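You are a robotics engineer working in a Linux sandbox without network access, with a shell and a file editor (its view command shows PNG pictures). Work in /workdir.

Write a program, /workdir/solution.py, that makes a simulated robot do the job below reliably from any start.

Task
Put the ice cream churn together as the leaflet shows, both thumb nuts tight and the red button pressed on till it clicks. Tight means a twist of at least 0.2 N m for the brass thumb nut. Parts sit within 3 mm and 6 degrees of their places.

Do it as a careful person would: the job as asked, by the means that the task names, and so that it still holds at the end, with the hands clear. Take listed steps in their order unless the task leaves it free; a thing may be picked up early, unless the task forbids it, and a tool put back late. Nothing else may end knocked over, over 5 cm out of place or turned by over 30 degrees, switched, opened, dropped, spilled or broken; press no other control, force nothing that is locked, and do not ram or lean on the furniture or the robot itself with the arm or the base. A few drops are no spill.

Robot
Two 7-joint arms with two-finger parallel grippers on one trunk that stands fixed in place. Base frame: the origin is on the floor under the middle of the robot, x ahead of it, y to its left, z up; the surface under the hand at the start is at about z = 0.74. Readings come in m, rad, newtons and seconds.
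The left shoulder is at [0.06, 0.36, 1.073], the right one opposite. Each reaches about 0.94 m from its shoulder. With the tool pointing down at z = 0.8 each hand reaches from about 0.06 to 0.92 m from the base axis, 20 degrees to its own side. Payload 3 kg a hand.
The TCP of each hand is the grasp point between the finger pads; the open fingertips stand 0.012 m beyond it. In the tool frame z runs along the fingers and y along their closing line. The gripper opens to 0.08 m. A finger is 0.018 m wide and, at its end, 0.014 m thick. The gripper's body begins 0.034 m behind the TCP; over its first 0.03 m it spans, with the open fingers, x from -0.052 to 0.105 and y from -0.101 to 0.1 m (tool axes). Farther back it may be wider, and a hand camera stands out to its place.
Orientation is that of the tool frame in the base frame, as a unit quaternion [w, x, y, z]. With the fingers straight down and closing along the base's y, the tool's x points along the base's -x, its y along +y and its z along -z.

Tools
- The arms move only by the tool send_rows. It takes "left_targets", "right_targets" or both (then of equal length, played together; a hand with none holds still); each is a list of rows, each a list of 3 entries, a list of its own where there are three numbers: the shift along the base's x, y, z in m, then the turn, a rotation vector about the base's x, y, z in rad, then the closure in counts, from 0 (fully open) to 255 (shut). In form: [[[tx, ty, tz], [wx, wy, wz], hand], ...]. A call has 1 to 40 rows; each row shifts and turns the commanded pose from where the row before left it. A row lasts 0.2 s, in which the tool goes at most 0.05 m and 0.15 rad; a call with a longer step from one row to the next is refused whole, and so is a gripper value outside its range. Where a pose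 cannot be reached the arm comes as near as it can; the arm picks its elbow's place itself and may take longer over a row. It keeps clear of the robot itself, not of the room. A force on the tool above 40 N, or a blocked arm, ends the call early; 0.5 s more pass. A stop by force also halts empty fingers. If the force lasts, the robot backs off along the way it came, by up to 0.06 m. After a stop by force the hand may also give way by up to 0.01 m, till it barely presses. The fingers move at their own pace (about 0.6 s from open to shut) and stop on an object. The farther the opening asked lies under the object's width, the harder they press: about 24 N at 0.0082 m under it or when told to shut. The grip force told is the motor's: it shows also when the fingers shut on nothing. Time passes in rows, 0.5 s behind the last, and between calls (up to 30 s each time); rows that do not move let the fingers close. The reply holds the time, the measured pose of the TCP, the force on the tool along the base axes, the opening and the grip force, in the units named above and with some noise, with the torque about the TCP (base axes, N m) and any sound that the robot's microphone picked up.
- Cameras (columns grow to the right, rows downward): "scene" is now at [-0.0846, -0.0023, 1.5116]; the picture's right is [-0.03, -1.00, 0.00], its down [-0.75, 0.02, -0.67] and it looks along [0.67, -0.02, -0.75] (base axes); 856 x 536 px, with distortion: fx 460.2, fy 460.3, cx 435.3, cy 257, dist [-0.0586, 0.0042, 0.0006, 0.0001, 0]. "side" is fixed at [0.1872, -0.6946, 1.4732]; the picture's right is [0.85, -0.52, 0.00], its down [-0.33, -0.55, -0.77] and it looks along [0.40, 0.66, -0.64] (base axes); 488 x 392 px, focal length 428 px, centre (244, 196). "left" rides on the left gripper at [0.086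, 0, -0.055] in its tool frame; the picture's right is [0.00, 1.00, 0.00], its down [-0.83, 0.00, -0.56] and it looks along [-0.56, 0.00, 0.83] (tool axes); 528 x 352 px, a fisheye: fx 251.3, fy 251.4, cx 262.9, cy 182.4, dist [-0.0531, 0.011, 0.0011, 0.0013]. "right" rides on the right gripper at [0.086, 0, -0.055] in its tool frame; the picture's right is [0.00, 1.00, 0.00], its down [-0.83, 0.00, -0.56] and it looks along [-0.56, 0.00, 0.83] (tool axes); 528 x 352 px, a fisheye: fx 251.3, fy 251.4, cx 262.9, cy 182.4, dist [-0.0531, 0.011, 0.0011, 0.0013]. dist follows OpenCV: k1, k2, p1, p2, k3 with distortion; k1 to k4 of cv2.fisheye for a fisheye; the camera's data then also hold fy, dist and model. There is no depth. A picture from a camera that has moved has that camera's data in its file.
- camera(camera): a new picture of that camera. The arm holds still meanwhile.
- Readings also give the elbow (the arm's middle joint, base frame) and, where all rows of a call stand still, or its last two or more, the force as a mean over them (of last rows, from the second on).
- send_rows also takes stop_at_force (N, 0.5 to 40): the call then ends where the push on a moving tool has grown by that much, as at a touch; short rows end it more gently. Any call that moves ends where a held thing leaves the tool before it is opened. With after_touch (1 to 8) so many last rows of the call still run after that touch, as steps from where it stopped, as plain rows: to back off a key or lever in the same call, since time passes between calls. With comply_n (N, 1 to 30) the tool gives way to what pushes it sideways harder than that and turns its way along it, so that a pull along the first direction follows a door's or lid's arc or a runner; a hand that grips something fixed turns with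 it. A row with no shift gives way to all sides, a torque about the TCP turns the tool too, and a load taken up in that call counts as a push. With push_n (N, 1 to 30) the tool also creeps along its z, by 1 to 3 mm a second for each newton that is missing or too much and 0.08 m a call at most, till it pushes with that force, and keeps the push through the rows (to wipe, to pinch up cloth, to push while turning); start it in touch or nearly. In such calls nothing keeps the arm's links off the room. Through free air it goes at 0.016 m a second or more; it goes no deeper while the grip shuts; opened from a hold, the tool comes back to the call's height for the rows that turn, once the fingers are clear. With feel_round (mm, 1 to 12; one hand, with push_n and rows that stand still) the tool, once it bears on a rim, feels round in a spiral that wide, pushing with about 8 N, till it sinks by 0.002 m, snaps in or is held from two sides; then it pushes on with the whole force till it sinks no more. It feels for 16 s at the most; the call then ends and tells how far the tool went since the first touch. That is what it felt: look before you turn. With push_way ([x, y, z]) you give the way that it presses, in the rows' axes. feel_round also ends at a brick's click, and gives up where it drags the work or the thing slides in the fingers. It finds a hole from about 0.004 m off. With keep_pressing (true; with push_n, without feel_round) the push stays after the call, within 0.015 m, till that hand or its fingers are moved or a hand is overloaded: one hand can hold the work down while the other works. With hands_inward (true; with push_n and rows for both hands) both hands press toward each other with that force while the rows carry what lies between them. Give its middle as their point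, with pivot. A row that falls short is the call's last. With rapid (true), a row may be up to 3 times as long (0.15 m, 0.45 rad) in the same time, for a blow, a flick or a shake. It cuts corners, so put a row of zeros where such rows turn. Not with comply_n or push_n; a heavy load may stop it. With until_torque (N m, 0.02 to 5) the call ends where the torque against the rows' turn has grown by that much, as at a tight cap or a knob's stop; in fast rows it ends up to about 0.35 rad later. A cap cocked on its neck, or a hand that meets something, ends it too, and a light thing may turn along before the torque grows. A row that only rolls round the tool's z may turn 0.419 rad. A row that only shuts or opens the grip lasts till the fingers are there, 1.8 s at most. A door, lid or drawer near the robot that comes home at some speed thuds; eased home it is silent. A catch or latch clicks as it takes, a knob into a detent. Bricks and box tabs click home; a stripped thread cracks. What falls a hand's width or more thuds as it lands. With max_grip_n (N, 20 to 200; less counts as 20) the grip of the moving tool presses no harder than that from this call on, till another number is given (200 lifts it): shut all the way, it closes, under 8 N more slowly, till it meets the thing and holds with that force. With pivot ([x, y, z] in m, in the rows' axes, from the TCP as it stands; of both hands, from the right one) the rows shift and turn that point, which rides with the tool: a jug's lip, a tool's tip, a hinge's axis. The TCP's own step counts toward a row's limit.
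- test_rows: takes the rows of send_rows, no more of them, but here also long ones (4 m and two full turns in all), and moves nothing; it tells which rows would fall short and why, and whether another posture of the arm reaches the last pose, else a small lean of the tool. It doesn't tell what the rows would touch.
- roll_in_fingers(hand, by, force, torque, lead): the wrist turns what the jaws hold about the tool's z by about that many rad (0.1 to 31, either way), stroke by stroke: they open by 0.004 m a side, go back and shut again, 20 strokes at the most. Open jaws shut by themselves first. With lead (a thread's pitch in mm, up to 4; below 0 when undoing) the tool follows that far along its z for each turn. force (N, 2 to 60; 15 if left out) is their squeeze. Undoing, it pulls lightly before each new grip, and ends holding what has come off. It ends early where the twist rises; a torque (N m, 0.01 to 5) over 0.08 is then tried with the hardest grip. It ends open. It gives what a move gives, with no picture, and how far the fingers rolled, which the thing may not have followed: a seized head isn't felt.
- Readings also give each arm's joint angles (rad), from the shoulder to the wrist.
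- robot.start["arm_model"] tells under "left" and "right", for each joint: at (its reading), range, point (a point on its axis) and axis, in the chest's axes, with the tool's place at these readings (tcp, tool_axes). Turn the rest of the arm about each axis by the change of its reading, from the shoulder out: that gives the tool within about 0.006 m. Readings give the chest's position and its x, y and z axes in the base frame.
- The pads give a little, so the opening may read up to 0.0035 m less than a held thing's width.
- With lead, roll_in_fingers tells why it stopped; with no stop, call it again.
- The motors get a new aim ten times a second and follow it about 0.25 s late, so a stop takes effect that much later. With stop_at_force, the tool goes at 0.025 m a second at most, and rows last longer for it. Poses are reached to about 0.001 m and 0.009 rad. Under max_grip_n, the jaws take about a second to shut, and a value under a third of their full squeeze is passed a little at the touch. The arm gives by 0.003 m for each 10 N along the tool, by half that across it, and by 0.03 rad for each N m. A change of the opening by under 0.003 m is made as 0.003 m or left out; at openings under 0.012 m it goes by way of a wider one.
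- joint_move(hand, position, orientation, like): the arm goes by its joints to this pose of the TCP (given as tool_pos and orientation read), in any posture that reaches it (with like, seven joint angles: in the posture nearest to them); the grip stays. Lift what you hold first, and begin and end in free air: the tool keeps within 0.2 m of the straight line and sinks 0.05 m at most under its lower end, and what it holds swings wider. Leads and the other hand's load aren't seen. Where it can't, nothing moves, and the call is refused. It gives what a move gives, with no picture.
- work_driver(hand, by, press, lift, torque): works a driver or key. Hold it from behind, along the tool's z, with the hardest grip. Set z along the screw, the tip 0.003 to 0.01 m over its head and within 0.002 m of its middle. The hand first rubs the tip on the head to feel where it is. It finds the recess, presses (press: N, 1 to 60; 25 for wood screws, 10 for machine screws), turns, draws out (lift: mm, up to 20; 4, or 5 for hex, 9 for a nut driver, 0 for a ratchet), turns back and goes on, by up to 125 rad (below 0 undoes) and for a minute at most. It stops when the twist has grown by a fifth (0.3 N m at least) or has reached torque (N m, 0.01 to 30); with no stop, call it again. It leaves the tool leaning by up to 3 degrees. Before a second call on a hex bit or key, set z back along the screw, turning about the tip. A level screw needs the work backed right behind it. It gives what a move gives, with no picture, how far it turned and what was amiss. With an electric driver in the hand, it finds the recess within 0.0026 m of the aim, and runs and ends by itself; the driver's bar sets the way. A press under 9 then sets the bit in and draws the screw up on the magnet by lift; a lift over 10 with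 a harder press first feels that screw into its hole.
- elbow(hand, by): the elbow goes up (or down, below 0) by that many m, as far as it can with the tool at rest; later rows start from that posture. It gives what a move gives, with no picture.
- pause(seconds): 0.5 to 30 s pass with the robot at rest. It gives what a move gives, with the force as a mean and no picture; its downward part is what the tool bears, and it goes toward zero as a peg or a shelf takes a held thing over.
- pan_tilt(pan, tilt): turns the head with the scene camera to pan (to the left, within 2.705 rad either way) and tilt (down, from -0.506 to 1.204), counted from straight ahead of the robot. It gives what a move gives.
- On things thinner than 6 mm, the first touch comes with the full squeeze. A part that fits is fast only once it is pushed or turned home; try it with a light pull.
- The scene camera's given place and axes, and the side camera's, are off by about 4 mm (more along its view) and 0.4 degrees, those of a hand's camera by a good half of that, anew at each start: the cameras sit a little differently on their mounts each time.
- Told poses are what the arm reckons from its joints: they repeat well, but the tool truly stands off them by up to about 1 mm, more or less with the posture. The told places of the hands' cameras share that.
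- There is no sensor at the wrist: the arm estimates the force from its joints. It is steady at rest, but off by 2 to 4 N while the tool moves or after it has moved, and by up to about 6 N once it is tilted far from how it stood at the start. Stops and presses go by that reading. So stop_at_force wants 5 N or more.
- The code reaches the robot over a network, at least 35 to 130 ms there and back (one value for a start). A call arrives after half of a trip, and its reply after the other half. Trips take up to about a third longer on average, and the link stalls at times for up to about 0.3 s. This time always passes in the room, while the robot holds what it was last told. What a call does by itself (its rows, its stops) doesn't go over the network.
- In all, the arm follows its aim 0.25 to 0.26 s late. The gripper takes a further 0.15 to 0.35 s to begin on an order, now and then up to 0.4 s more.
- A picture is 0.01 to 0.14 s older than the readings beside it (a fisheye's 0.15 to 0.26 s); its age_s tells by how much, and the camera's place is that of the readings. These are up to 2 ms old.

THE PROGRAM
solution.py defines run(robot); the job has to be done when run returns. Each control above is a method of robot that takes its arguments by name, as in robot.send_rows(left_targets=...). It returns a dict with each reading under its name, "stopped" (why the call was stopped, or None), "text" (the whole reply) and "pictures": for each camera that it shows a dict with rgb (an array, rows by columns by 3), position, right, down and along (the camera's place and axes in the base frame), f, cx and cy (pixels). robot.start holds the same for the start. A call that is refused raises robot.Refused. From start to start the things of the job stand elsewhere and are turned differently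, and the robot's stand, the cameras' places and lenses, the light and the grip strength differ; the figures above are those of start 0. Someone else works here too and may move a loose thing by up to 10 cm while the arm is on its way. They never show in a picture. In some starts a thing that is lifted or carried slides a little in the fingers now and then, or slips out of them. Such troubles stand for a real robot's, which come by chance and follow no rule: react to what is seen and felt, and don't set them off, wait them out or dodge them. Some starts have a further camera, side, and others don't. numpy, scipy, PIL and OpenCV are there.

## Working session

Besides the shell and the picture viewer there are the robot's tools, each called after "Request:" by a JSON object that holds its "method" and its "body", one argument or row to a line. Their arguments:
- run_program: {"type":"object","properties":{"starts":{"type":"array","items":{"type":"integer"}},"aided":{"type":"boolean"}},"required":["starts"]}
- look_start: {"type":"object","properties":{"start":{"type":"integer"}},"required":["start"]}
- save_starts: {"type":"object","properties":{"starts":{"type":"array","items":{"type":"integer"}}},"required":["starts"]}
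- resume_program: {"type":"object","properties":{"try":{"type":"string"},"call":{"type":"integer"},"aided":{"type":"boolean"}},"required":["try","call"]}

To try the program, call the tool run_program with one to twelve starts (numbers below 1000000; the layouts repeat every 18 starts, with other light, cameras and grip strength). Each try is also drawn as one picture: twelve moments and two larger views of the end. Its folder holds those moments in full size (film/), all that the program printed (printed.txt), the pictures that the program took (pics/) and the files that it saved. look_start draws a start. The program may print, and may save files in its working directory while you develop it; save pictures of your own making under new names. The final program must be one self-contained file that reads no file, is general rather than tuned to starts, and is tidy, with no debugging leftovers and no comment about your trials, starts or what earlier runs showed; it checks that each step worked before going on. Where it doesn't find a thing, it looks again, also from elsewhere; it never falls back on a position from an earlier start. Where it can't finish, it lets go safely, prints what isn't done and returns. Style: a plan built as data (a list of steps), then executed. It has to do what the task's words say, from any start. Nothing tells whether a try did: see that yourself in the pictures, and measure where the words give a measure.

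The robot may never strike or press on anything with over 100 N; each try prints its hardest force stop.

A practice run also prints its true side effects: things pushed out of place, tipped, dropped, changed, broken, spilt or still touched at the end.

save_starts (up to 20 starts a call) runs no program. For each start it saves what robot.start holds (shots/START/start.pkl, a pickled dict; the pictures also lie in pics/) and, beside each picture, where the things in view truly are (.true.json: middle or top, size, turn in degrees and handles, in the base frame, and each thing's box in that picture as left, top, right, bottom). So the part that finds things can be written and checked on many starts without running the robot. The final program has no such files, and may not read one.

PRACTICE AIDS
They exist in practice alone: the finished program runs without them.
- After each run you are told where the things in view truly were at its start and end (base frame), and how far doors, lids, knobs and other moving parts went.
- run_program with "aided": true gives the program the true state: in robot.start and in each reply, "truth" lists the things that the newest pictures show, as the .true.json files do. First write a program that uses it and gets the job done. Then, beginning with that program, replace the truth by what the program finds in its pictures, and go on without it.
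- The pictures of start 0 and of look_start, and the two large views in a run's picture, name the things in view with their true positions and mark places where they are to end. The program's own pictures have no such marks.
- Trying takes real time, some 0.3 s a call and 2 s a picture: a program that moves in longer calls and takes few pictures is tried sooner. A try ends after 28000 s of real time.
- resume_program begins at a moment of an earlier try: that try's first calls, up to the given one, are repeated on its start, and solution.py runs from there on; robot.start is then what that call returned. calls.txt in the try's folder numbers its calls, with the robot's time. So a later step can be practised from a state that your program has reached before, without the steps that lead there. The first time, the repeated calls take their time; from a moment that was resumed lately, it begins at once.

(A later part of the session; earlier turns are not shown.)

Request:
{"method": "run_program", "body": {
  "starts": [200,201,202,203,204,205,206,207,208,209,210,211]
}}

```text
start 200: the program ran to its end; ended at 784 s after 423 calls; force stops 0; side effects: none; picture: runs/031_start200/film.png
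truly, at the start (base frame, m): wooden churn pail middle [0.566, 0.086, 0.815], turned -94.0 degrees; churn can middle [0.464, 0.297, 0.784], turned -48.0 degrees; churn paddle middle [0.667, 0.284, 0.821], turned -123.0 degrees; blue can lid middle [0.497, 0.525, 0.754], turned -145.0 degrees; red churn bridge middle [0.653, -0.288, 0.753], turned -18.0 degrees; churn crank middle [0.466, -0.355, 0.762], turned 54.0 degrees; brass thumb nut middle [0.674, -0.132, 0.748], turned -59.0 degrees; brass thumb nut middle [0.39, 0.148, 0.748], turned -142.0 degrees; red crank button middle [0.458, -0.126, 0.748], turned 89.0 degrees; churn leaflet middle [0.854, 0.147, 0.873], turned -93.0 degrees
truly, at the end (base frame, m): wooden churn pail middle [0.556, 0.095, 0.815], turned -104.0 degrees; churn can middle [0.556, 0.096, 0.796], turned -60.0 degrees; churn paddle middle [0.555, 0.096, 0.837], turned -105.0 degrees; blue can lid middle [0.556, 0.096, 0.847], turned -159.0 degrees; red churn bridge middle [0.556, 0.096, 0.879], turned -105.0 degrees; churn crank middle [0.585, 0.089, 0.913], turned -15.0 degrees; brass thumb nut middle [0.533, 0.004, 0.882], turned -87.0 degrees; brass thumb nut middle [0.579, 0.186, 0.882], turned 152.0 degrees; red crank button middle [0.555, 0.096, 0.919], turned 90.0 degrees
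The churn is put together.

start 201: the program ran to its end; ended at 827 s after 487 calls; force stops 0; side effects: none; picture: runs/031_start201/film.png
truly, at the start (base frame, m): wooden churn pail middle [0.69, 0.1, 0.815], turned -90.0 degrees; churn can middle [0.546, 0.522, 0.784], turned -152.0 degrees; churn paddle middle [0.692, 0.455, 0.821], turned 54.0 degrees; blue can lid middle [0.521, 0.175, 0.754], turned 105.0 degrees; red churn bridge middle [0.735, -0.109, 0.753], turned 23.0 degrees; churn crank middle [0.612, 0.302, 0.762], turned 86.0 degrees; brass thumb nut middle [0.817, 0.124, 0.748], turned 9.0 degrees; brass thumb nut middle [0.497, -0.217, 0.748], turned 109.0 degrees; red crank button middle [0.535, -0.123, 0.748], turned 52.0 degrees
truly, at the end (base frame, m): wooden churn pail middle [0.612, 0.061, 0.815], turned -103.0 degrees; churn can middle [0.612, 0.06, 0.796], turned -170.0 degrees; churn paddle middle [0.612, 0.061, 0.837], turned 77.0 degrees; blue can lid middle [0.612, 0.061, 0.847], turned 94.0 degrees; red churn bridge middle [0.612, 0.062, 0.879], turned 77.0 degrees; churn crank middle [0.641, 0.054, 0.913], turned -13.0 degrees; brass thumb nut middle [0.632, 0.152, 0.882], turned -24.0 degrees; brass thumb nut middle [0.591, -0.031, 0.882], turned 64.0 degrees; red crank button middle [0.612, 0.061, 0.92], turned 53.0 degrees
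nut: the nut does not lie as it did
The churn is put together.

start 202: the program ran to its end; ended at 954 s after 593 calls; force stops 0; side effects: none; picture: runs/031_start202/film.png
truly, at the start (base frame, m): wooden churn pail middle [0.767, 0.234, 0.815], turned -100.0 degrees; churn can middle [0.563, 0.249, 0.784], turned -30.0 degrees; churn paddle middle [0.517, 0.041, 0.821], turned 175.0 degrees; blue can lid middle [0.559, 0.409, 0.754], turned -143.0 degrees; red churn bridge middle [0.781, -0.34, 0.753], turned 66.0 degrees; churn crank middle [0.778, -0.06, 0.762], turned -18.0 degrees; brass thumb nut middle [0.652, -0.1, 0.748], turned -85.0 degrees; brass thumb nut middle [0.588, -0.169, 0.748], turned -116.0 degrees; red crank button middle [0.648, -0.162, 0.748], turned 4.0 degrees
truly, at the end (base frame, m): wooden churn pail middle [0.764, 0.228, 0.815], turned -109.0 degrees; churn can middle [0.764, 0.227, 0.796], turned -33.0 degrees; churn paddle middle [0.763, 0.227, 0.837], turned 161.0 degrees; blue can lid middle [0.764, 0.227, 0.847], turned -165.0 degrees; red churn bridge middle [0.763, 0.228, 0.879], turned 71.0 degrees; churn crank middle [0.792, 0.217, 0.913], turned -19.0 degrees; brass thumb nut middle [0.734, 0.139, 0.882], turned -102.0 degrees; brass thumb nut middle [0.794, 0.317, 0.882], turned -141.0 degrees; red crank button middle [0.764, 0.227, 0.92], turned -2.0 degrees
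lid: the lid is not in the fingers
The churn is put together.

start 203: the program ran to its end; ended at 838 s after 491 calls; force stops 0; side effects: none; picture: runs/031_start203/film.png
truly, at the start (base frame, m): wooden churn pail middle [0.73, -0.133, 0.815], turned 166.0 degrees; churn can middle [0.75, 0.32, 0.784], turned 53.0 degrees; churn paddle middle [0.712, 0.13, 0.821], turned 65.0 degrees; blue can lid middle [0.539, 0.245, 0.754], turned 172.0 degrees; red churn bridge middle [0.742, -0.4, 0.753], turned -115.0 degrees; churn crank middle [0.549, -0.127, 0.762], turned -103.0 degrees; brass thumb nut middle [0.57, 0.117, 0.748], turned -98.0 degrees; brass thumb nut middle [0.523, -0.255, 0.748], turned 45.0 degrees; red crank button middle [0.565, -0.003, 0.748], turned -84.0 degrees
truly, at the end (base frame, m): wooden churn pail middle [0.712, -0.138, 0.815], turned 160.0 degrees; churn can middle [0.713, -0.138, 0.796], turned 40.0 degrees; churn paddle middle [0.713, -0.138, 0.837], turned 69.0 degrees; blue can lid middle [0.713, -0.138, 0.847], turned 162.0 degrees; red churn bridge middle [0.713, -0.138, 0.879], turned -20.0 degrees; churn crank middle [0.724, -0.11, 0.913], turned 69.0 degrees; brass thumb nut middle [0.624, -0.105, 0.882], turned -131.0 degrees; brass thumb nut middle [0.8, -0.17, 0.882], turned 14.0 degrees; red crank button middle [0.713, -0.138, 0.919], turned -79.0 degrees
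The churn is put together.

start 204: the program ran to its end; ended at 842 s after 473 calls; force stops 0; side effects: none; picture: runs/031_start204/film.png
truly, at the start (base frame, m): wooden churn pail middle [0.665, 0.133, 0.815], turned 90.0 degrees; churn can middle [0.673, 0.334, 0.784], turned -14.0 degrees; churn paddle middle [0.82, 0.281, 0.821], turned -1.0 degrees; blue can lid middle [0.687, 0.537, 0.754], turned -128.0 degrees; red churn bridge middle [0.77, -0.059, 0.753], turned -1.0 degrees; churn crank middle [0.564, -0.172, 0.762], turned -86.0 degrees; brass thumb nut middle [0.76, -0.144, 0.748], turned -108.0 degrees; brass thumb nut middle [0.53, 0.032, 0.748], turned -137.0 degrees; red crank button middle [0.589, -0.281, 0.748], turned 169.0 degrees
truly, at the end (base frame, m): wooden churn pail middle [0.661, 0.137, 0.815], turned 78.0 degrees; churn can middle [0.661, 0.136, 0.796], turned -19.0 degrees; churn paddle middle [0.662, 0.137, 0.837], turned -11.0 degrees; blue can lid middle [0.662, 0.137, 0.847], turned -136.0 degrees; red churn bridge middle [0.662, 0.138, 0.879], turned -102.0 degrees; churn crank middle [0.691, 0.131, 0.913], turned -11.0 degrees; brass thumb nut middle [0.642, 0.045, 0.882], turned -143.0 degrees; brass thumb nut middle [0.681, 0.229, 0.882], turned -180.0 degrees; red crank button middle [0.662, 0.137, 0.919], turned 175.0 degrees
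The churn is put together.

start 205: the program ran to its end; ended at 869 s after 514 calls; force stops 0; side effects: none; picture: runs/031_start205/film.png
truly, at the start (base frame, m): wooden churn pail middle [0.589, 0.035, 0.815], turned -173.0 degrees; churn can middle [0.752, 0.419, 0.784], turned -54.0 degrees; churn paddle middle [0.791, 0.184, 0.821], turned -69.0 degrees; blue can lid middle [0.504, 0.416, 0.754], turned -26.0 degrees; red churn bridge middle [0.84, -0.191, 0.753], turned -5.0 degrees; churn crank middle [0.745, -0.009, 0.762], turned 89.0 degrees; brass thumb nut middle [0.575, 0.219, 0.748], turned -133.0 degrees; brass thumb nut middle [0.736, 0.098, 0.748], turned 174.0 degrees; red crank button middle [0.558, -0.186, 0.748], turned 46.0 degrees
truly, at the end (base frame, m): wooden churn pail middle [0.594, 0.033, 0.815], turned 175.0 degrees; churn can middle [0.595, 0.033, 0.796], turned -58.0 degrees; churn paddle middle [0.595, 0.033, 0.837], turned -95.0 degrees; blue can lid middle [0.595, 0.032, 0.847], turned -39.0 degrees; red churn bridge middle [0.594, 0.033, 0.879], turned -5.0 degrees; churn crank middle [0.593, 0.003, 0.913], turned -95.0 degrees; brass thumb nut middle [0.5, 0.041, 0.882], turned -157.0 degrees; brass thumb nut middle [0.688, 0.025, 0.882], turned -177.0 degrees; red crank button middle [0.595, 0.033, 0.919], turned 42.0 degrees
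can: the can is not in the fingers
The churn is put together.

start 206: the program ran to its end; ended at 910 s after 514 calls; force stops 0; side effects: none; picture: runs/031_start206/film.png
truly, at the start (base frame, m): wooden churn pail middle [0.71, 0.097, 0.815], turned 88.0 degrees; churn can middle [0.489, 0.428, 0.784], turned 107.0 degrees; churn paddle middle [0.737, 0.272, 0.821], turned 98.0 degrees; blue can lid middle [0.731, 0.469, 0.754], turned -39.0 degrees; red churn bridge middle [0.715, -0.213, 0.753], turned 50.0 degrees; churn crank middle [0.573, -0.165, 0.762], turned 105.0 degrees; brass thumb nut middle [0.507, -0.312, 0.748], turned -74.0 degrees; brass thumb nut middle [0.454, 0.083, 0.748], turned -140.0 degrees; red crank button middle [0.54, -0.016, 0.748], turned 131.0 degrees
truly, at the end (base frame, m): wooden churn pail middle [0.707, 0.098, 0.815], turned 84.0 degrees; churn can middle [0.707, 0.097, 0.796], turned 106.0 degrees; churn paddle middle [0.707, 0.098, 0.837], turned 84.0 degrees; blue can lid middle [0.707, 0.097, 0.847], turned -44.0 degrees; red churn bridge middle [0.707, 0.098, 0.879], turned -96.0 degrees; churn crank middle [0.736, 0.095, 0.913], turned -6.0 degrees; brass thumb nut middle [0.697, 0.004, 0.882], turned -108.0 degrees; brass thumb nut middle [0.717, 0.191, 0.882], turned 179.0 degrees; red crank button middle [0.707, 0.098, 0.92], turned 126.0 degrees
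crank: the crank is not in the fingers
The churn is put together.

start 207: the program ran to its end; ended at 764 s after 433 calls; force stops 0; side effects: none; picture: runs/031_start207/film.png
truly, at the start (base frame, m): wooden churn pail middle [0.617, 0.068, 0.815], turned -63.0 degrees; churn can middle [0.524, 0.287, 0.784], turned 84.0 degrees; churn paddle middle [0.429, 0.155, 0.821], turned -95.0 degrees; blue can lid middle [0.686, 0.48, 0.754], turned 4.0 degrees; red churn bridge middle [0.662, -0.289, 0.753], turned -4.0 degrees; churn crank middle [0.615, -0.142, 0.762], turned -31.0 degrees; brass thumb nut middle [0.513, -0.117, 0.748], turned 87.0 degrees; brass thumb nut middle [0.462, -0.327, 0.748], turned 89.0 degrees; red crank button middle [0.503, -0.173, 0.748], turned 56.0 degrees; churn leaflet middle [0.884, 0.151, 0.873], turned -80.0 degrees
truly, at the end (base frame, m): wooden churn pail middle [0.614, 0.067, 0.815], turned -77.0 degrees; churn can middle [0.615, 0.068, 0.796], turned 67.0 degrees; churn paddle middle [0.614, 0.068, 0.837], turned -77.0 degrees; blue can lid middle [0.615, 0.068, 0.847], turned -17.0 degrees; red churn bridge middle [0.614, 0.068, 0.879], turned -77.0 degrees; churn crank middle [0.644, 0.075, 0.913], turned 13.0 degrees; brass thumb nut middle [0.593, 0.159, 0.882], turned 32.0 degrees; brass thumb nut middle [0.636, -0.024, 0.882], turned 45.0 degrees; red crank button middle [0.614, 0.069, 0.92], turned 52.0 degrees
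The churn is put together.

start 208: the program ran to its end; ended at 823 s after 463 calls; force stops 0; side effects: none; picture: runs/031_start208/film.png
truly, at the start (base frame, m): wooden churn pail middle [0.661, 0.165, 0.815], turned -101.0 degrees; churn can middle [0.48, 0.099, 0.784], turned -117.0 degrees; churn paddle middle [0.739, 0.405, 0.821], turned 134.0 degrees; blue can lid middle [0.562, 0.446, 0.754], turned 78.0 degrees; red churn bridge middle [0.713, -0.129, 0.753], turned -83.0 degrees; churn crank middle [0.542, 0.334, 0.762], turned -172.0 degrees; brass thumb nut middle [0.792, -0.11, 0.748], turned -159.0 degrees; brass thumb nut middle [0.588, -0.026, 0.748], turned 131.0 degrees; red crank button middle [0.564, -0.151, 0.748], turned 49.0 degrees; churn leaflet middle [0.943, 0.185, 0.873], turned -92.0 degrees
truly, at the end (base frame, m): wooden churn pail middle [0.658, 0.165, 0.815], turned -104.0 degrees; churn can middle [0.658, 0.164, 0.796], turned -120.0 degrees; churn paddle middle [0.657, 0.165, 0.837], turned 166.0 degrees; blue can lid middle [0.658, 0.165, 0.847], turned 69.0 degrees; red churn bridge middle [0.658, 0.165, 0.879], turned -104.0 degrees; churn crank middle [0.686, 0.157, 0.913], turned -14.0 degrees; brass thumb nut middle [0.681, 0.256, 0.882], turned 167.0 degrees; brass thumb nut middle [0.634, 0.074, 0.882], turned 111.0 degrees; red crank button middle [0.657, 0.165, 0.919], turned 48.0 degrees
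The churn is put together.

start 209: the program ran to its end; ended at 1038 s after 592 calls; force stops 0; side effects: none; picture: runs/031_start209/film.png
truly, at the start (base frame, m): wooden churn pail middle [0.526, 0.06, 0.815], turned -88.0 degrees; churn can middle [0.425, 0.28, 0.784], turned -164.0 degrees; churn paddle middle [0.622, 0.306, 0.821], turned 8.0 degrees; blue can lid middle [0.536, 0.5, 0.754], turned -121.0 degrees; red churn bridge middle [0.632, -0.252, 0.753], turned 14.0 degrees; churn crank middle [0.408, -0.151, 0.762], turned -8.0 degrees; brass thumb nut middle [0.652, 0.006, 0.748], turned -57.0 degrees; brass thumb nut middle [0.56, -0.117, 0.748], turned -178.0 degrees; red crank button middle [0.353, -0.05, 0.748], turned -39.0 degrees; churn leaflet middle [0.852, 0.097, 0.873], turned -85.0 degrees
truly, at the end (base frame, m): wooden churn pail middle [0.532, 0.054, 0.815], turned -104.0 degrees; churn can middle [0.533, 0.054, 0.796], turned 176.0 degrees; churn paddle middle [0.533, 0.054, 0.837], turned -14.0 degrees; blue can lid middle [0.533, 0.054, 0.847], turned -134.0 degrees; red churn bridge middle [0.532, 0.054, 0.879], turned 76.0 degrees; churn crank middle [0.562, 0.048, 0.913], turned -14.0 degrees; brass thumb nut middle [0.554, 0.145, 0.882], turned -99.0 degrees; brass thumb nut middle [0.51, -0.038, 0.882], turned 96.0 degrees; red crank button middle [0.533, 0.054, 0.919], turned -37.0 degrees
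crank: the crank has slid too far in the fingers
crank: the crank is not in the fingers
The churn is put together.

start 210: the program ran to its end; ended at 870 s after 503 calls; force stops 0; side effects: none; picture: runs/031_start210/film.png
truly, at the start (base frame, m): wooden churn pail middle [0.771, -0.002, 0.815], turned 101.0 degrees; churn can middle [0.59, 0.084, 0.784], turned 112.0 degrees; churn paddle middle [0.912, 0.349, 0.821], turned -117.0 degrees; blue can lid middle [0.639, 0.461, 0.754], turned 11.0 degrees; red churn bridge middle [0.785, -0.342, 0.753], turned -9.0 degrees; churn crank middle [0.756, -0.222, 0.762], turned -118.0 degrees; brass thumb nut middle [0.549, -0.011, 0.748], turned 167.0 degrees; brass thumb nut middle [0.637, -0.203, 0.748], turned -44.0 degrees; red crank button middle [0.628, -0.071, 0.748], turned -163.0 degrees
truly, at the end (base frame, m): wooden churn pail middle [0.726, -0.006, 0.815], turned 95.0 degrees; churn can middle [0.726, -0.006, 0.796], turned 106.0 degrees; churn paddle middle [0.725, -0.005, 0.837], turned -85.0 degrees; blue can lid middle [0.725, -0.005, 0.847], turned 4.0 degrees; red churn bridge middle [0.725, -0.006, 0.879], turned -85.0 degrees; churn crank middle [0.755, -0.002, 0.913], turned 5.0 degrees; brass thumb nut middle [0.718, 0.088, 0.882], turned 84.0 degrees; brass thumb nut middle [0.734, -0.099, 0.882], turned -78.0 degrees; red crank button middle [0.725, -0.005, 0.919], turned -171.0 degrees
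The churn is put together.

start 211: the program ran to its end; ended at 853 s after 473 calls; force stops 0; side effects: none; picture: runs/031_start211/film.png
truly, at the start (base frame, m): wooden churn pail middle [0.781, -0.039, 0.815], turned -168.0 degrees; churn can middle [0.578, 0.01, 0.784], turned 152.0 degrees; churn paddle middle [0.62, 0.138, 0.821], turned -64.0 degrees; blue can lid middle [0.746, 0.316, 0.754], turned 176.0 degrees; red churn bridge middle [0.77, -0.211, 0.753], turned -175.0 degrees; churn crank middle [0.57, -0.129, 0.762], turned -91.0 degrees; brass thumb nut middle [0.712, -0.32, 0.748], turned -175.0 degrees; brass thumb nut middle [0.599, -0.292, 0.748], turned 47.0 degrees; red crank button middle [0.654, -0.332, 0.748], turned 48.0 degrees
truly, at the end (base frame, m): wooden churn pail middle [0.72, -0.019, 0.815], turned -124.0 degrees; churn can middle [0.721, -0.02, 0.796], turned 148.0 degrees; churn paddle middle [0.72, -0.019, 0.837], turned -33.0 degrees; blue can lid middle [0.721, -0.02, 0.847], turned 171.0 degrees; red churn bridge middle [0.721, -0.019, 0.879], turned -124.0 degrees; churn crank middle [0.745, -0.036, 0.913], turned -33.0 degrees; brass thumb nut middle [0.773, 0.058, 0.882], turned 165.0 degrees; brass thumb nut middle [0.668, -0.097, 0.882], turned -33.0 degrees; red crank button middle [0.72, -0.019, 0.919], turned 41.0 degrees
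bridge: the bridge does not lie as it did
The churn is put together.
```

Request:
{"method": "run_program", "body": {
  "starts": [212,213,214,215,216,217,218,219,220,221,222,223]
}}

```text
start 212: the program ran to its end; ended at 923 s after 574 calls; force stops 0; side effects: none; picture: runs/032_start212/film.png
truly, at the start (base frame, m): wooden churn pail middle [0.677, 0.108, 0.815], turned 6.0 degrees; churn can middle [0.733, 0.485, 0.784], turned -178.0 degrees; churn paddle middle [0.489, 0.172, 0.821], turned 124.0 degrees; blue can lid middle [0.648, 0.325, 0.754], turned -15.0 degrees; red churn bridge middle [0.835, -0.183, 0.753], turned 6.0 degrees; churn crank middle [0.524, -0.234, 0.762], turned -111.0 degrees; brass thumb nut middle [0.763, -0.036, 0.748], turned 125.0 degrees; brass thumb nut middle [0.679, -0.09, 0.748], turned -175.0 degrees; red crank button middle [0.65, -0.024, 0.748], turned -164.0 degrees
truly, at the end (base frame, m): wooden churn pail middle [0.68, 0.11, 0.815], turned -2.0 degrees; churn can middle [0.681, 0.111, 0.796], turned 170.0 degrees; churn paddle middle [0.682, 0.111, 0.837], turned 88.0 degrees; blue can lid middle [0.682, 0.111, 0.847], turned -32.0 degrees; red churn bridge middle [0.681, 0.11, 0.879], turned -2.0 degrees; churn crank middle [0.681, 0.081, 0.913], turned -92.0 degrees; brass thumb nut middle [0.774, 0.107, 0.882], turned 91.0 degrees; brass thumb nut middle [0.586, 0.114, 0.882], turned 166.0 degrees; red crank button middle [0.681, 0.111, 0.92], turned 153.0 degrees
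The churn is put together.

start 213: the program ran to its end; ended at 826 s after 477 calls; force stops 0; side effects: none; picture: runs/032_start213/film.png
truly, at the start (base frame, m): wooden churn pail middle [0.675, 0.081, 0.815], turned -145.0 degrees; churn can middle [0.468, 0.14, 0.784], turned -2.0 degrees; churn paddle middle [0.747, 0.293, 0.821], turned -176.0 degrees; blue can lid middle [0.565, 0.398, 0.754], turned 8.0 degrees; red churn bridge middle [0.714, -0.258, 0.753], turned 79.0 degrees; churn crank middle [0.548, -0.243, 0.762], turned -140.0 degrees; brass thumb nut middle [0.445, -0.022, 0.748], turned -100.0 degrees; brass thumb nut middle [0.57, -0.115, 0.748], turned 157.0 degrees; red crank button middle [0.581, -0.342, 0.748], turned -176.0 degrees
truly, at the end (base frame, m): wooden churn pail middle [0.673, 0.082, 0.815], turned -149.0 degrees; churn can middle [0.673, 0.081, 0.796], turned -1.0 degrees; churn paddle middle [0.673, 0.082, 0.837], turned -149.0 degrees; blue can lid middle [0.673, 0.082, 0.847], turned 9.0 degrees; red churn bridge middle [0.673, 0.082, 0.879], turned 31.0 degrees; churn crank middle [0.688, 0.056, 0.913], turned -59.0 degrees; brass thumb nut middle [0.592, 0.034, 0.882], turned -130.0 degrees; brass thumb nut middle [0.754, 0.13, 0.882], turned 131.0 degrees; red crank button middle [0.673, 0.082, 0.919], turned -145.0 degrees
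button: the button hangs loosely in the fingers
The churn is put together.

start 214: the program ran to its end; ended at 926 s after 552 calls; force stops 0; side effects: none; picture: runs/032_start214/film.png
truly, at the start (base frame, m): wooden churn pail middle [0.74, 0.15, 0.815], turned -90.0 degrees; churn can middle [0.643, 0.395, 0.784], turned 115.0 degrees; churn paddle middle [0.818, 0.358, 0.821], turned -38.0 degrees; blue can lid middle [0.831, 0.502, 0.754], turned -102.0 degrees; red churn bridge middle [0.558, -0.134, 0.753], turned 89.0 degrees; churn crank middle [0.582, 0.098, 0.762], turned -35.0 degrees; brass thumb nut middle [0.876, 0.091, 0.748], turned -14.0 degrees; brass thumb nut middle [0.59, 0.178, 0.748], turned 158.0 degrees; red crank button middle [0.632, -0.179, 0.748], turned 35.0 degrees
truly, at the end (base frame, m): wooden churn pail middle [0.655, -0.056, 0.815], turned -77.0 degrees; churn can middle [0.655, -0.057, 0.796], turned 106.0 degrees; churn paddle middle [0.655, -0.057, 0.837], turned -76.0 degrees; blue can lid middle [0.655, -0.057, 0.847], turned -114.0 degrees; red churn bridge middle [0.655, -0.057, 0.879], turned 103.0 degrees; churn crank middle [0.684, -0.05, 0.913], turned 14.0 degrees; brass thumb nut middle [0.676, -0.148, 0.882], turned 17.0 degrees; brass thumb nut middle [0.633, 0.035, 0.882], turned 131.0 degrees; red crank button middle [0.655, -0.057, 0.919], turned 78.0 degrees
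paddle: the paddle is not in the fingers
The churn is put together.

start 215: the program ran to its end; ended at 808 s after 479 calls; force stops 0; side effects: none; picture: runs/032_start215/film.png
truly, at the start (base frame, m): wooden churn pail middle [0.524, 0.123, 0.815], turned 0.0 degrees; churn can middle [0.425, 0.304, 0.784], turned 62.0 degrees; churn paddle middle [0.628, 0.313, 0.821], turned 46.0 degrees; blue can lid middle [0.47, 0.461, 0.754], turned 56.0 degrees; red churn bridge middle [0.565, -0.261, 0.753], turned 76.0 degrees; churn crank middle [0.415, -0.117, 0.762], turned -9.0 degrees; brass thumb nut middle [0.68, 0.091, 0.748], turned 153.0 degrees; brass thumb nut middle [0.385, -0.182, 0.748], turned -76.0 degrees; red crank button middle [0.488, -0.094, 0.748], turned -131.0 degrees; churn leaflet middle [0.861, 0.145, 0.873], turned -84.0 degrees; rock salt carton middle [0.92, 0.51, 0.83], turned -99.0 degrees
truly, at the end (base frame, m): wooden churn pail middle [0.528, 0.123, 0.815], turned -7.0 degrees; churn can middle [0.528, 0.123, 0.796], turned 55.0 degrees; churn paddle middle [0.528, 0.124, 0.837], turned -6.0 degrees; blue can lid middle [0.528, 0.123, 0.847], turned 49.0 degrees; red churn bridge middle [0.528, 0.123, 0.879], turned 173.0 degrees; churn crank middle [0.526, 0.094, 0.913], turned -96.0 degrees; brass thumb nut middle [0.621, 0.112, 0.882], turned 70.0 degrees; brass thumb nut middle [0.434, 0.134, 0.882], turned -109.0 degrees; red crank button middle [0.528, 0.124, 0.919], turned -137.0 degrees
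lid: the lid does not lie as it did
The churn is put together.

start 216: the program ran to its end; ended at 837 s after 463 calls; force stops 0; side effects: none; picture: runs/032_start216/film.png
truly, at the start (base frame, m): wooden churn pail middle [0.604, -0.009, 0.815], turned -93.0 degrees; churn can middle [0.448, 0.176, 0.784], turned -94.0 degrees; churn paddle middle [0.594, 0.167, 0.821], turned 4.0 degrees; blue can lid middle [0.662, 0.321, 0.754], turned 48.0 degrees; red churn bridge middle [0.555, -0.365, 0.753], turned 122.0 degrees; churn crank middle [0.419, -0.336, 0.762], turned 85.0 degrees; brass thumb nut middle [0.749, -0.108, 0.748], turned 43.0 degrees; brass thumb nut middle [0.603, -0.207, 0.748], turned -104.0 degrees; red crank button middle [0.469, 0.01, 0.748], turned -49.0 degrees; churn leaflet middle [0.901, 0.127, 0.873], turned -86.0 degrees
truly, at the end (base frame, m): wooden churn pail middle [0.598, -0.012, 0.815], turned -103.0 degrees; churn can middle [0.598, -0.012, 0.796], turned -108.0 degrees; churn paddle middle [0.599, -0.011, 0.837], turned -13.0 degrees; blue can lid middle [0.599, -0.011, 0.847], turned 43.0 degrees; red churn bridge middle [0.598, -0.011, 0.879], turned 77.0 degrees; churn crank middle [0.57, -0.004, 0.913], turned 167.0 degrees; brass thumb nut middle [0.619, 0.08, 0.882], turned 7.0 degrees; brass thumb nut middle [0.577, -0.103, 0.882], turned -130.0 degrees; red crank button middle [0.599, -0.011, 0.919], turned 175.0 degrees
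The churn is put together.

start 217: the program ran to its end; ended at 789 s after 472 calls; force stops 0; side effects: none; picture: runs/032_start217/film.png
truly, at the start (base frame, m): wooden churn pail middle [0.545, 0.104, 0.815], turned -73.0 degrees; churn can middle [0.546, 0.323, 0.784], turned -118.0 degrees; churn paddle middle [0.667, 0.309, 0.821], turned 4.0 degrees; blue can lid middle [0.573, 0.503, 0.754], turned 24.0 degrees; red churn bridge middle [0.695, -0.324, 0.753], turned -87.0 degrees; churn crank middle [0.702, 0.057, 0.762], turned -70.0 degrees; brass thumb nut middle [0.572, -0.164, 0.748], turned -10.0 degrees; brass thumb nut middle [0.773, -0.074, 0.748], turned -137.0 degrees; red crank button middle [0.862, -0.163, 0.748], turned 38.0 degrees
truly, at the end (base frame, m): wooden churn pail middle [0.533, 0.098, 0.815], turned -86.0 degrees; churn can middle [0.534, 0.097, 0.796], turned -130.0 degrees; churn paddle middle [0.534, 0.098, 0.837], turned 5.0 degrees; blue can lid middle [0.534, 0.098, 0.847], turned 16.0 degrees; red churn bridge middle [0.533, 0.098, 0.879], turned -86.0 degrees; churn crank middle [0.504, 0.096, 0.913], turned -175.0 degrees; brass thumb nut middle [0.539, 0.004, 0.882], turned -36.0 degrees; brass thumb nut middle [0.528, 0.191, 0.882], turned -167.0 degrees; red crank button middle [0.535, 0.098, 0.92], turned 88.0 degrees
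The churn is put together.

start 218: the program ran to its end; ended at 759 s after 437 calls; force stops 0; side effects: none; picture: runs/032_start218/film.png
truly, at the start (base frame, m): wooden churn pail middle [0.566, 0.086, 0.815], turned -94.0 degrees; churn can middle [0.463, 0.297, 0.784], turned -48.0 degrees; churn paddle middle [0.667, 0.285, 0.821], turned -123.0 degrees; blue can lid middle [0.496, 0.525, 0.754], turned -145.0 degrees; red churn bridge middle [0.653, -0.288, 0.753], turned -18.0 degrees; churn crank middle [0.466, -0.355, 0.762], turned 54.0 degrees; brass thumb nut middle [0.674, -0.131, 0.748], turned -59.0 degrees; brass thumb nut middle [0.39, 0.148, 0.748], turned -142.0 degrees; red crank button middle [0.458, -0.126, 0.748], turned 89.0 degrees; churn leaflet middle [0.854, 0.147, 0.873], turned -93.0 degrees
truly, at the end (base frame, m): wooden churn pail middle [0.557, 0.089, 0.815], turned -100.0 degrees; churn can middle [0.558, 0.089, 0.796], turned -51.0 degrees; churn paddle middle [0.557, 0.089, 0.837], turned -100.0 degrees; blue can lid middle [0.557, 0.089, 0.847], turned -158.0 degrees; red churn bridge middle [0.556, 0.089, 0.879], turned -100.0 degrees; churn crank middle [0.587, 0.084, 0.913], turned -10.0 degrees; brass thumb nut middle [0.541, -0.004, 0.882], turned -81.0 degrees; brass thumb nut middle [0.574, 0.181, 0.882], turned 144.0 degrees; red crank button middle [0.557, 0.089, 0.919], turned 94.0 degrees
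The churn is put together.

start 219: the program ran to its end; ended at 778 s after 471 calls; force stops 0; side effects: none; picture: runs/032_start219/film.png
truly, at the start (base frame, m): wooden churn pail middle [0.69, 0.1, 0.815], turned -90.0 degrees; churn can middle [0.546, 0.522, 0.784], turned -152.0 degrees; churn paddle middle [0.692, 0.455, 0.821], turned 54.0 degrees; blue can lid middle [0.52, 0.175, 0.754], turned 105.0 degrees; red churn bridge middle [0.735, -0.109, 0.753], turned 23.0 degrees; churn crank middle [0.612, 0.302, 0.762], turned 86.0 degrees; brass thumb nut middle [0.817, 0.124, 0.748], turned 9.0 degrees; brass thumb nut middle [0.497, -0.217, 0.748], turned 109.0 degrees; red crank button middle [0.535, -0.123, 0.748], turned 52.0 degrees
truly, at the end (base frame, m): wooden churn pail middle [0.626, 0.078, 0.815], turned -102.0 degrees; churn can middle [0.627, 0.077, 0.796], turned -171.0 degrees; churn paddle middle [0.626, 0.077, 0.837], turned 78.0 degrees; blue can lid middle [0.626, 0.077, 0.847], turned 95.0 degrees; red churn bridge middle [0.626, 0.077, 0.879], turned -102.0 degrees; churn crank middle [0.655, 0.07, 0.913], turned -12.0 degrees; brass thumb nut middle [0.645, 0.17, 0.882], turned -43.0 degrees; brass thumb nut middle [0.607, -0.014, 0.882], turned 106.0 degrees; red crank button middle [0.626, 0.077, 0.919], turned 49.0 degrees
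The churn is put together.

start 220: the program ran to its end; ended at 845 s after 500 calls; force stops 0; side effects: none; picture: runs/032_start220/film.png
truly, at the start (base frame, m): wooden churn pail middle [0.767, 0.234, 0.815], turned -100.0 degrees; churn can middle [0.563, 0.249, 0.784], turned -30.0 degrees; churn paddle middle [0.517, 0.041, 0.821], turned 175.0 degrees; blue can lid middle [0.559, 0.409, 0.754], turned -143.0 degrees; red churn bridge middle [0.781, -0.34, 0.753], turned 66.0 degrees; churn crank middle [0.778, -0.06, 0.762], turned -18.0 degrees; brass thumb nut middle [0.652, -0.1, 0.748], turned -85.0 degrees; brass thumb nut middle [0.588, -0.169, 0.748], turned -116.0 degrees; red crank button middle [0.648, -0.162, 0.748], turned 4.0 degrees
truly, at the end (base frame, m): wooden churn pail middle [0.763, 0.236, 0.815], turned -103.0 degrees; churn can middle [0.763, 0.235, 0.796], turned -44.0 degrees; churn paddle middle [0.762, 0.236, 0.837], turned 167.0 degrees; blue can lid middle [0.763, 0.235, 0.847], turned -143.0 degrees; red churn bridge middle [0.762, 0.236, 0.879], turned 77.0 degrees; churn crank middle [0.792, 0.229, 0.913], turned -13.0 degrees; brass thumb nut middle [0.742, 0.144, 0.882], turned -115.0 degrees; brass thumb nut middle [0.785, 0.327, 0.882], turned -117.0 degrees; red crank button middle [0.762, 0.236, 0.919], turned 8.0 degrees
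can: the can does not lie as it did
The churn is put together.

start 221: the program ran to its end; ended at 821 s after 471 calls; force stops 0; side effects: none; picture: runs/032_start221/film.png
truly, at the start (base frame, m): wooden churn pail middle [0.73, -0.134, 0.815], turned 166.0 degrees; churn can middle [0.75, 0.32, 0.784], turned 53.0 degrees; churn paddle middle [0.712, 0.13, 0.821], turned 65.0 degrees; blue can lid middle [0.539, 0.244, 0.754], turned 172.0 degrees; red churn bridge middle [0.742, -0.401, 0.753], turned -115.0 degrees; churn crank middle [0.549, -0.127, 0.762], turned -103.0 degrees; brass thumb nut middle [0.57, 0.117, 0.748], turned -98.0 degrees; brass thumb nut middle [0.523, -0.255, 0.748], turned 45.0 degrees; red crank button middle [0.565, -0.003, 0.748], turned -84.0 degrees
truly, at the end (base frame, m): wooden churn pail middle [0.716, -0.144, 0.815], turned 151.0 degrees; churn can middle [0.716, -0.145, 0.796], turned 26.0 degrees; churn paddle middle [0.716, -0.145, 0.837], turned 60.0 degrees; blue can lid middle [0.716, -0.145, 0.847], turned 155.0 degrees; red churn bridge middle [0.716, -0.144, 0.879], turned -29.0 degrees; churn crank middle [0.732, -0.119, 0.913], turned 60.0 degrees; brass thumb nut middle [0.634, -0.098, 0.882], turned -133.0 degrees; brass thumb nut middle [0.798, -0.19, 0.882], turned 19.0 degrees; red crank button middle [0.716, -0.145, 0.919], turned -81.0 degrees
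The churn is put together.

start 222: the program ran to its end; ended at 718 s after 419 calls; force stops 0; side effects: none; picture: runs/032_start222/film.png
truly, at the start (base frame, m): wooden churn pail middle [0.665, 0.133, 0.815], turned 90.0 degrees; churn can middle [0.673, 0.334, 0.784], turned -14.0 degrees; churn paddle middle [0.82, 0.281, 0.821], turned -1.0 degrees; blue can lid middle [0.687, 0.537, 0.754], turned -128.0 degrees; red churn bridge middle [0.77, -0.059, 0.753], turned -1.0 degrees; churn crank middle [0.564, -0.172, 0.762], turned -86.0 degrees; brass thumb nut middle [0.76, -0.144, 0.748], turned -108.0 degrees; brass thumb nut middle [0.53, 0.032, 0.748], turned -137.0 degrees; red crank button middle [0.589, -0.281, 0.748], turned 169.0 degrees
truly, at the end (base frame, m): wooden churn pail middle [0.663, 0.131, 0.815], turned 83.0 degrees; churn can middle [0.663, 0.131, 0.796], turned -19.0 degrees; churn paddle middle [0.663, 0.132, 0.837], turned -7.0 degrees; blue can lid middle [0.663, 0.132, 0.847], turned -134.0 degrees; red churn bridge middle [0.662, 0.132, 0.879], turned -97.0 degrees; churn crank middle [0.692, 0.129, 0.913], turned -7.0 degrees; brass thumb nut middle [0.651, 0.038, 0.882], turned -139.0 degrees; brass thumb nut middle [0.674, 0.225, 0.882], turned -180.0 degrees; red crank button middle [0.663, 0.132, 0.919], turned 162.0 degrees
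The churn is put together.

start 223: the program ran to its end; ended at 825 s after 480 calls; force stops 0; side effects: none; picture: runs/032_start223/film.png
truly, at the start (base frame, m): wooden churn pail middle [0.589, 0.035, 0.815], turned -173.0 degrees; churn can middle [0.751, 0.419, 0.784], turned -54.0 degrees; churn paddle middle [0.791, 0.184, 0.821], turned -69.0 degrees; blue can lid middle [0.503, 0.416, 0.754], turned -26.0 degrees; red churn bridge middle [0.84, -0.191, 0.753], turned -5.0 degrees; churn crank middle [0.745, -0.009, 0.762], turned 89.0 degrees; brass thumb nut middle [0.575, 0.219, 0.748], turned -133.0 degrees; brass thumb nut middle [0.736, 0.099, 0.748], turned 174.0 degrees; red crank button middle [0.558, -0.186, 0.748], turned 46.0 degrees
truly, at the end (base frame, m): wooden churn pail middle [0.595, -0.023, 0.815], turned 168.0 degrees; churn can middle [0.596, -0.023, 0.796], turned -72.0 degrees; churn paddle middle [0.596, -0.023, 0.837], turned -103.0 degrees; blue can lid middle [0.595, -0.023, 0.847], turned -38.0 degrees; red churn bridge middle [0.595, -0.023, 0.879], turned 168.0 degrees; churn crank middle [0.589, -0.053, 0.913], turned -103.0 degrees; brass thumb nut middle [0.503, -0.003, 0.882], turned -162.0 degrees; brass thumb nut middle [0.687, -0.042, 0.882], turned 141.0 degrees; red crank button middle [0.596, -0.023, 0.92], turned 50.0 degrees
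bridge: the bridge does not lie as it did
The churn is put together.
```

```bash
cd /workdir; ls runs/031_start200 | head -20; ls runs/031_start200/film | head -20; head -c 1200 runs/031_start200/calls.txt
```

```text
calls.txt
film
film.png
pics
printed.txt
solution.py
00_0s.png
01_35s.png
02_74s.png
03_98s.png
04_130s.png
05_175s.png
06_258s.png
07_323s.png
08_403s.png
09_503s.png
10_691s.png
11_784s.png
1 3.6 s send_rows
2 7.7 s send_rows
3 8.9 s pan_tilt
4 9.0 s camera
5 28.8 s send_rows
6 29.0 s camera
7 34.7 s test_rows
8 40.0 s send_rows
9 40.1 s camera
10 42.1 s send_rows
11 43.3 s send_rows
12 43.5 s camera
13 45.0 s send_rows
14 46.4 s send_rows
15 47.7 s send_rows
16 48.5 s send_rows
17 48.6 s camera
18 56.5 s send_rows
19 56.6 s camera
20 60.0 s send_rows
21 60.1 s camera
22 61.6 s send_rows
23 63.1 s send_rows
24 64.5 s send_rows
25 67.7 s send_rows
26 69.0 s send_rows
27 70.2 s send_rows
28 71.9 s send_rows
29 73.8 s send_rows
30 73.9 s camera
31 74.3 s test_rows
32 77.6 s send_rows
33 77.8 s camera
34 79.7 s send_rows
35 80.9 s send_rows
36 81.1 s camera
37 82.5 s send_rows
38 84.0 s send_rows
39 84.8 s send_rows
40 85.0 s camera
41 91.9 s send_rows
42 92.0 s camera
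43 94.3 s send_rows
44 94.5 s camera
45 96.1 s send_rows
46 97.5 s send_rows
47 106.2 s send_rows
48 111.2 s send_rows
49 112.3 s send_rows
50 113.5 s send_rows
51 115.0 s send_rows
52 116.4 s send_rows
53 116.6 s camera
54 117.3 s test_rows
55 122.8 s send_rows
56 123.0 s camera
57 124.3 s send_rows
58 125.5 s send_rows
59 125.7 s camera
60 127.2 s send_rows
61 128.6 s send_rows
62 130.4 s send_rows
63 131
```

```bash
cd /workdir && md5sum solution.py runs/031_start200/solution.py runs/032_start223/solution.py && python3 - <<'EOF'
import glob,cv2,numpy as np
T=[]
for d in sorted(glob.glob('/workdir/runs/03[12]_*')):
    p=max((p for p in glob.glob(d+'/pics/*.png') if 'left' in p or 'right' in p),key=lambda p:int(p.split('/')[-1].split('_')[0]))
    im=cv2.resize(cv2.imread(p)[:,44:484],(275,220)); cv2.putText(im,d[-3:],(4,18),0,.6,(0,255,255),2); T.append(im)
cv2.imwrite('/workdir/view/ends_031_032.png',np.vstack([np.hstack(T[i:i+6]) for i in range(0,24,6)]))
EOF
cat runs/03[12]_*/printed.txt | sort | uniq -c; grep -n "#" solution.py | cut -c1-150 | head -70
```

```text
037b3a91351a52591c887f9998f89060  solution.py
037b3a91351a52591c887f9998f89060  runs/031_start200/solution.py
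037b3a91351a52591c887f9998f89060  runs/032_start223/solution.py
     24 The churn is put together.
      2 bridge: the bridge does not lie as it did
      1 button: the button hangs loosely in the fingers
      1 can: the can does not lie as it did
      1 can: the can is not in the fingers
      1 crank: the crank has slid too far in the fingers
      2 crank: the crank is not in the fingers
      1 lid: the lid does not lie as it did
      1 lid: the lid is not in the fingers
      1 nut: the nut does not lie as it did
      1 paddle: the paddle is not in the fingers
13:DOWN = np.diag([-1.0, 1.0, -1.0])  # the tool with its fingers straight down
16:# ---------------------------------------------------------------- poses
80:# ---------------------------------------------------------------- solid models
199:# ---------------------------------------------------------------- the churn and its surroundings (mm)
274:CHURN = np.vstack([PAIL.cloud, PADDLE.corners + 16 * MM * UP, BRIDGE.cloud + 126 * MM * UP])  # the room it will take
288:    standoff: float          # of the TCP over the middle
289:    spins: tuple = ANY_TURN  # turns of the hand about the axis (degrees)
290:    aside: float = 0         # of the pads from the middle, where they pinch a wall
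291:    axis: str = "z"          # of the thing
296:    frame: np.ndarray  # the tool in the thing's frame
309:    period: float      # the turn after which it looks the same; 0 where turns are not told apart
310:    sure: float        # share of its edges that a picture has to show
311:    grips: tuple = ()  # the first one serves to put it on
312:    falls: tuple = ()  # the ways it can lie, as turns about z, then y, then x (degrees)
357:# ---------------------------------------------------------------- seeing
359:HUES = np.radians([[2, 12], [-143, 18], [49, 15], [27, 9]]).astype(np.float32)  # middle and width
360:LOOKS = np.zeros((UNKNOWN + 1, 5))  # for each colour: red, blue, brass, wood, lightness
433:    points: np.ndarray    # in the shape's frame
436:    contrast: np.ndarray  # the expected change of LOOKS along the normal
437:    seen: float           # share of the shape's outline that nothing else hides
542:    hole = shape is BUTTON and unit(apply(inv(frame), view.eye))[2] < -0.2  # nothing else tells its ends apart
612:# ---------------------------------------------------------------- the arms
639:FINGERTIP = 0.012  # beyond the TCP
644:HAND_BOXES = MM * np.array([  # x, y and z limits in the tool's frame
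647:FINGER_BOXES = MM * np.array([  # y counted from the pad's face
650:FAR = 0.03  # larger clearances are all alike
685:        self.ready = pose(self.shoulder + (0.56, 0, 0.08), DOWN)  # here the upper arm stands upright
690:        self.correction = None  # of the camera on its mount
691:        self.thing = None       # what the fingers hold
692:        self.hold = None        # its pose in the tool's frame
693:        self.width = None       # and its width between the pads
711:    # -- what the arm can reach
743:        twist = np.arctan2(abs(aside), -raised - 0.08)  # of the forearm about its length
773:    # -- moving
860:    # -- looking
881:# ---------------------------------------------------------------- the workbench: finding, taking and carrying things
883:CRUISE_Z = TABLE_Z + 0.21  # empty hands cross the table no lower than this
884:SLIDE = 0.01               # allowance for a load that slides down in the fingers
892:    frame: np.ndarray = None  # where it is; None if that is unknown
893:    last: np.ndarray = None   # where it was last seen
894:    seat: np.ndarray = None   # its pose in the pail's frame, once it is put in
895:    fallen: bool = False      # whether it may lie otherwise than upright
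896:    missed: list = field(default_factory=list)  # where a hand has looked for it in vain
916:    goal: np.ndarray  # the thing in the base frame
922:        self.sounds = []  # what the microphone has picked up
927:        self.table = []  # points at which things were seen to stand
928:        self.blind = []  # points from which a camera has missed a thing
970:    # -- finding
1080:    # -- moving among the things
1132:    # -- choosing a grasp
1183:    # -- taking and letting go
1331:# ---------------------------------------------------------------- the job
1333:THREAD_LEAD = 1.0 * MM / (2 * np.pi)  # per radian
1334:TIGHT = 0.2         # N m
1335:NUT_SQUEEZE = 28.0  # N; with it the fingers slip on a tight nut before the whole pail turns along
1336:PRESS = 28.0        # N
1337:STROKE = 2.2        # how far the wrist is wound to either side (rad)
1338:SEARCH = sorted(itertools.product(0.85 * np.arange(-4, 5), repeat=2),  # mm in the tool's axes; the camera
1339:                key=lambda spot: np.hypot(spot[0], 2.2 * spot[1]))     # tells y far better than x
1345:    onto: str            # the part that guides it
1346:    seat: tuple          # where it ends, in the pail's frame (mm)
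1347:    entry: float         # the height at which it begins to engage (mm)
1348:    rest: float          # the height down to which the fingers bring it (mm)
1349:    turns: tuple = ANY_TURN  # its possible turns in the pail's frame (degrees)
1350:    spins: tuple = None  # the grasps that suit, if not all
1351:    hover: float = 10    # how far over the entry it is held for the last look (mm)
1352:    gap: float = 12      # by how much the fingers open to let it go (mm)
1353:    wiggle: float = 0    # the turn to try where it does not go on at once (degrees)
1354:    tries: int = 24      # how often it is offered before it is taken anew
1355:    sag: float = 0       # how far it tips under its own weight once it is on (degrees)
```

View /workdir/view/ends_031_032.png

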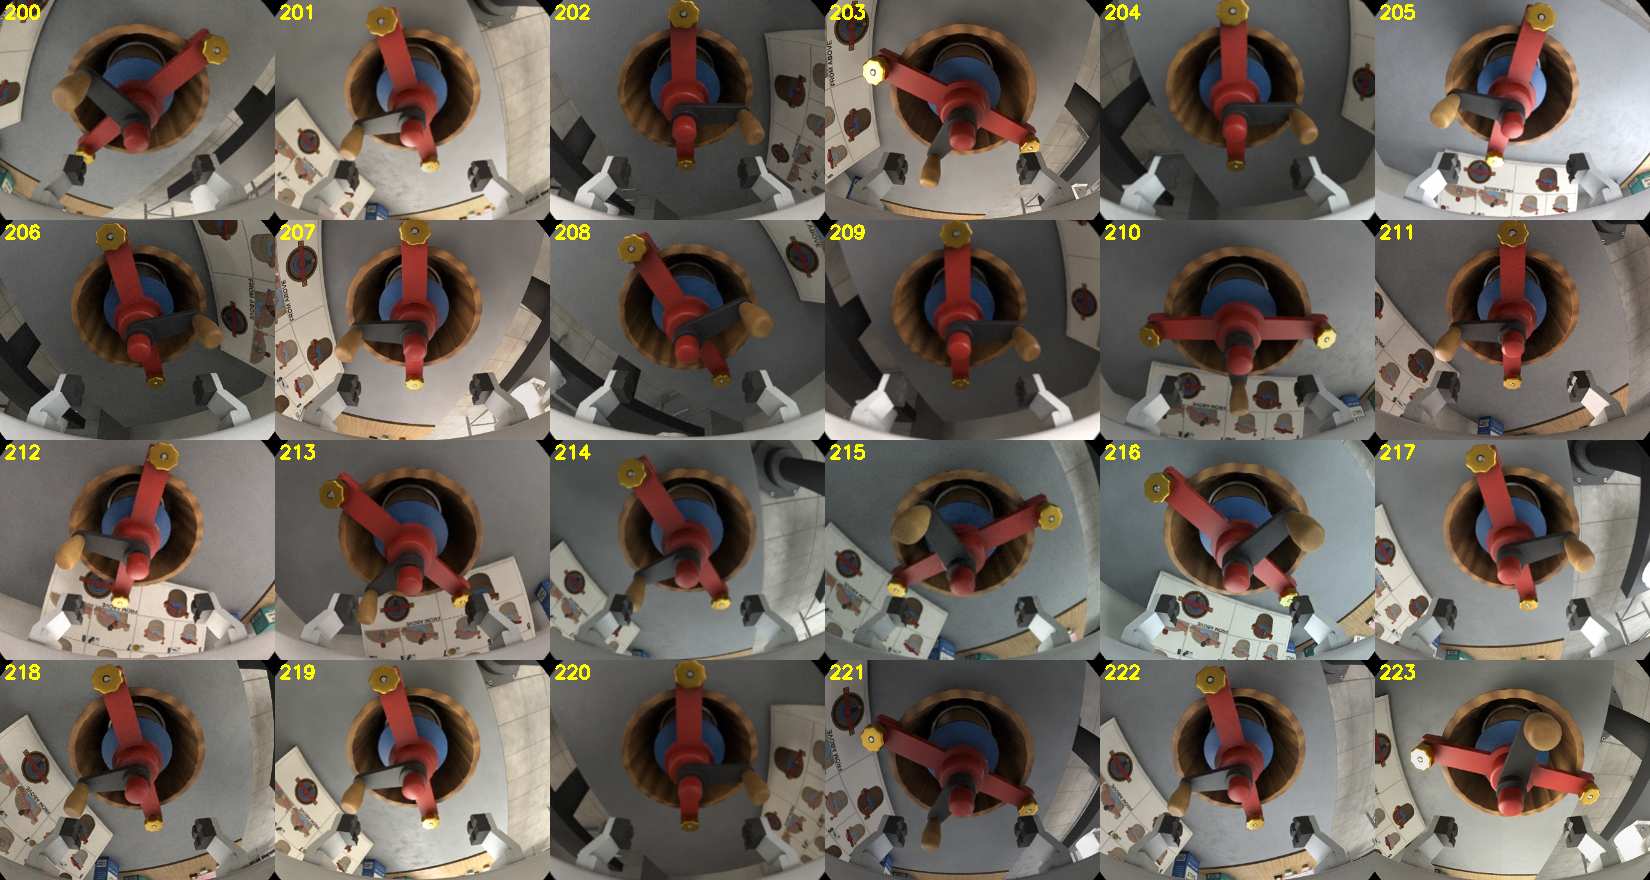

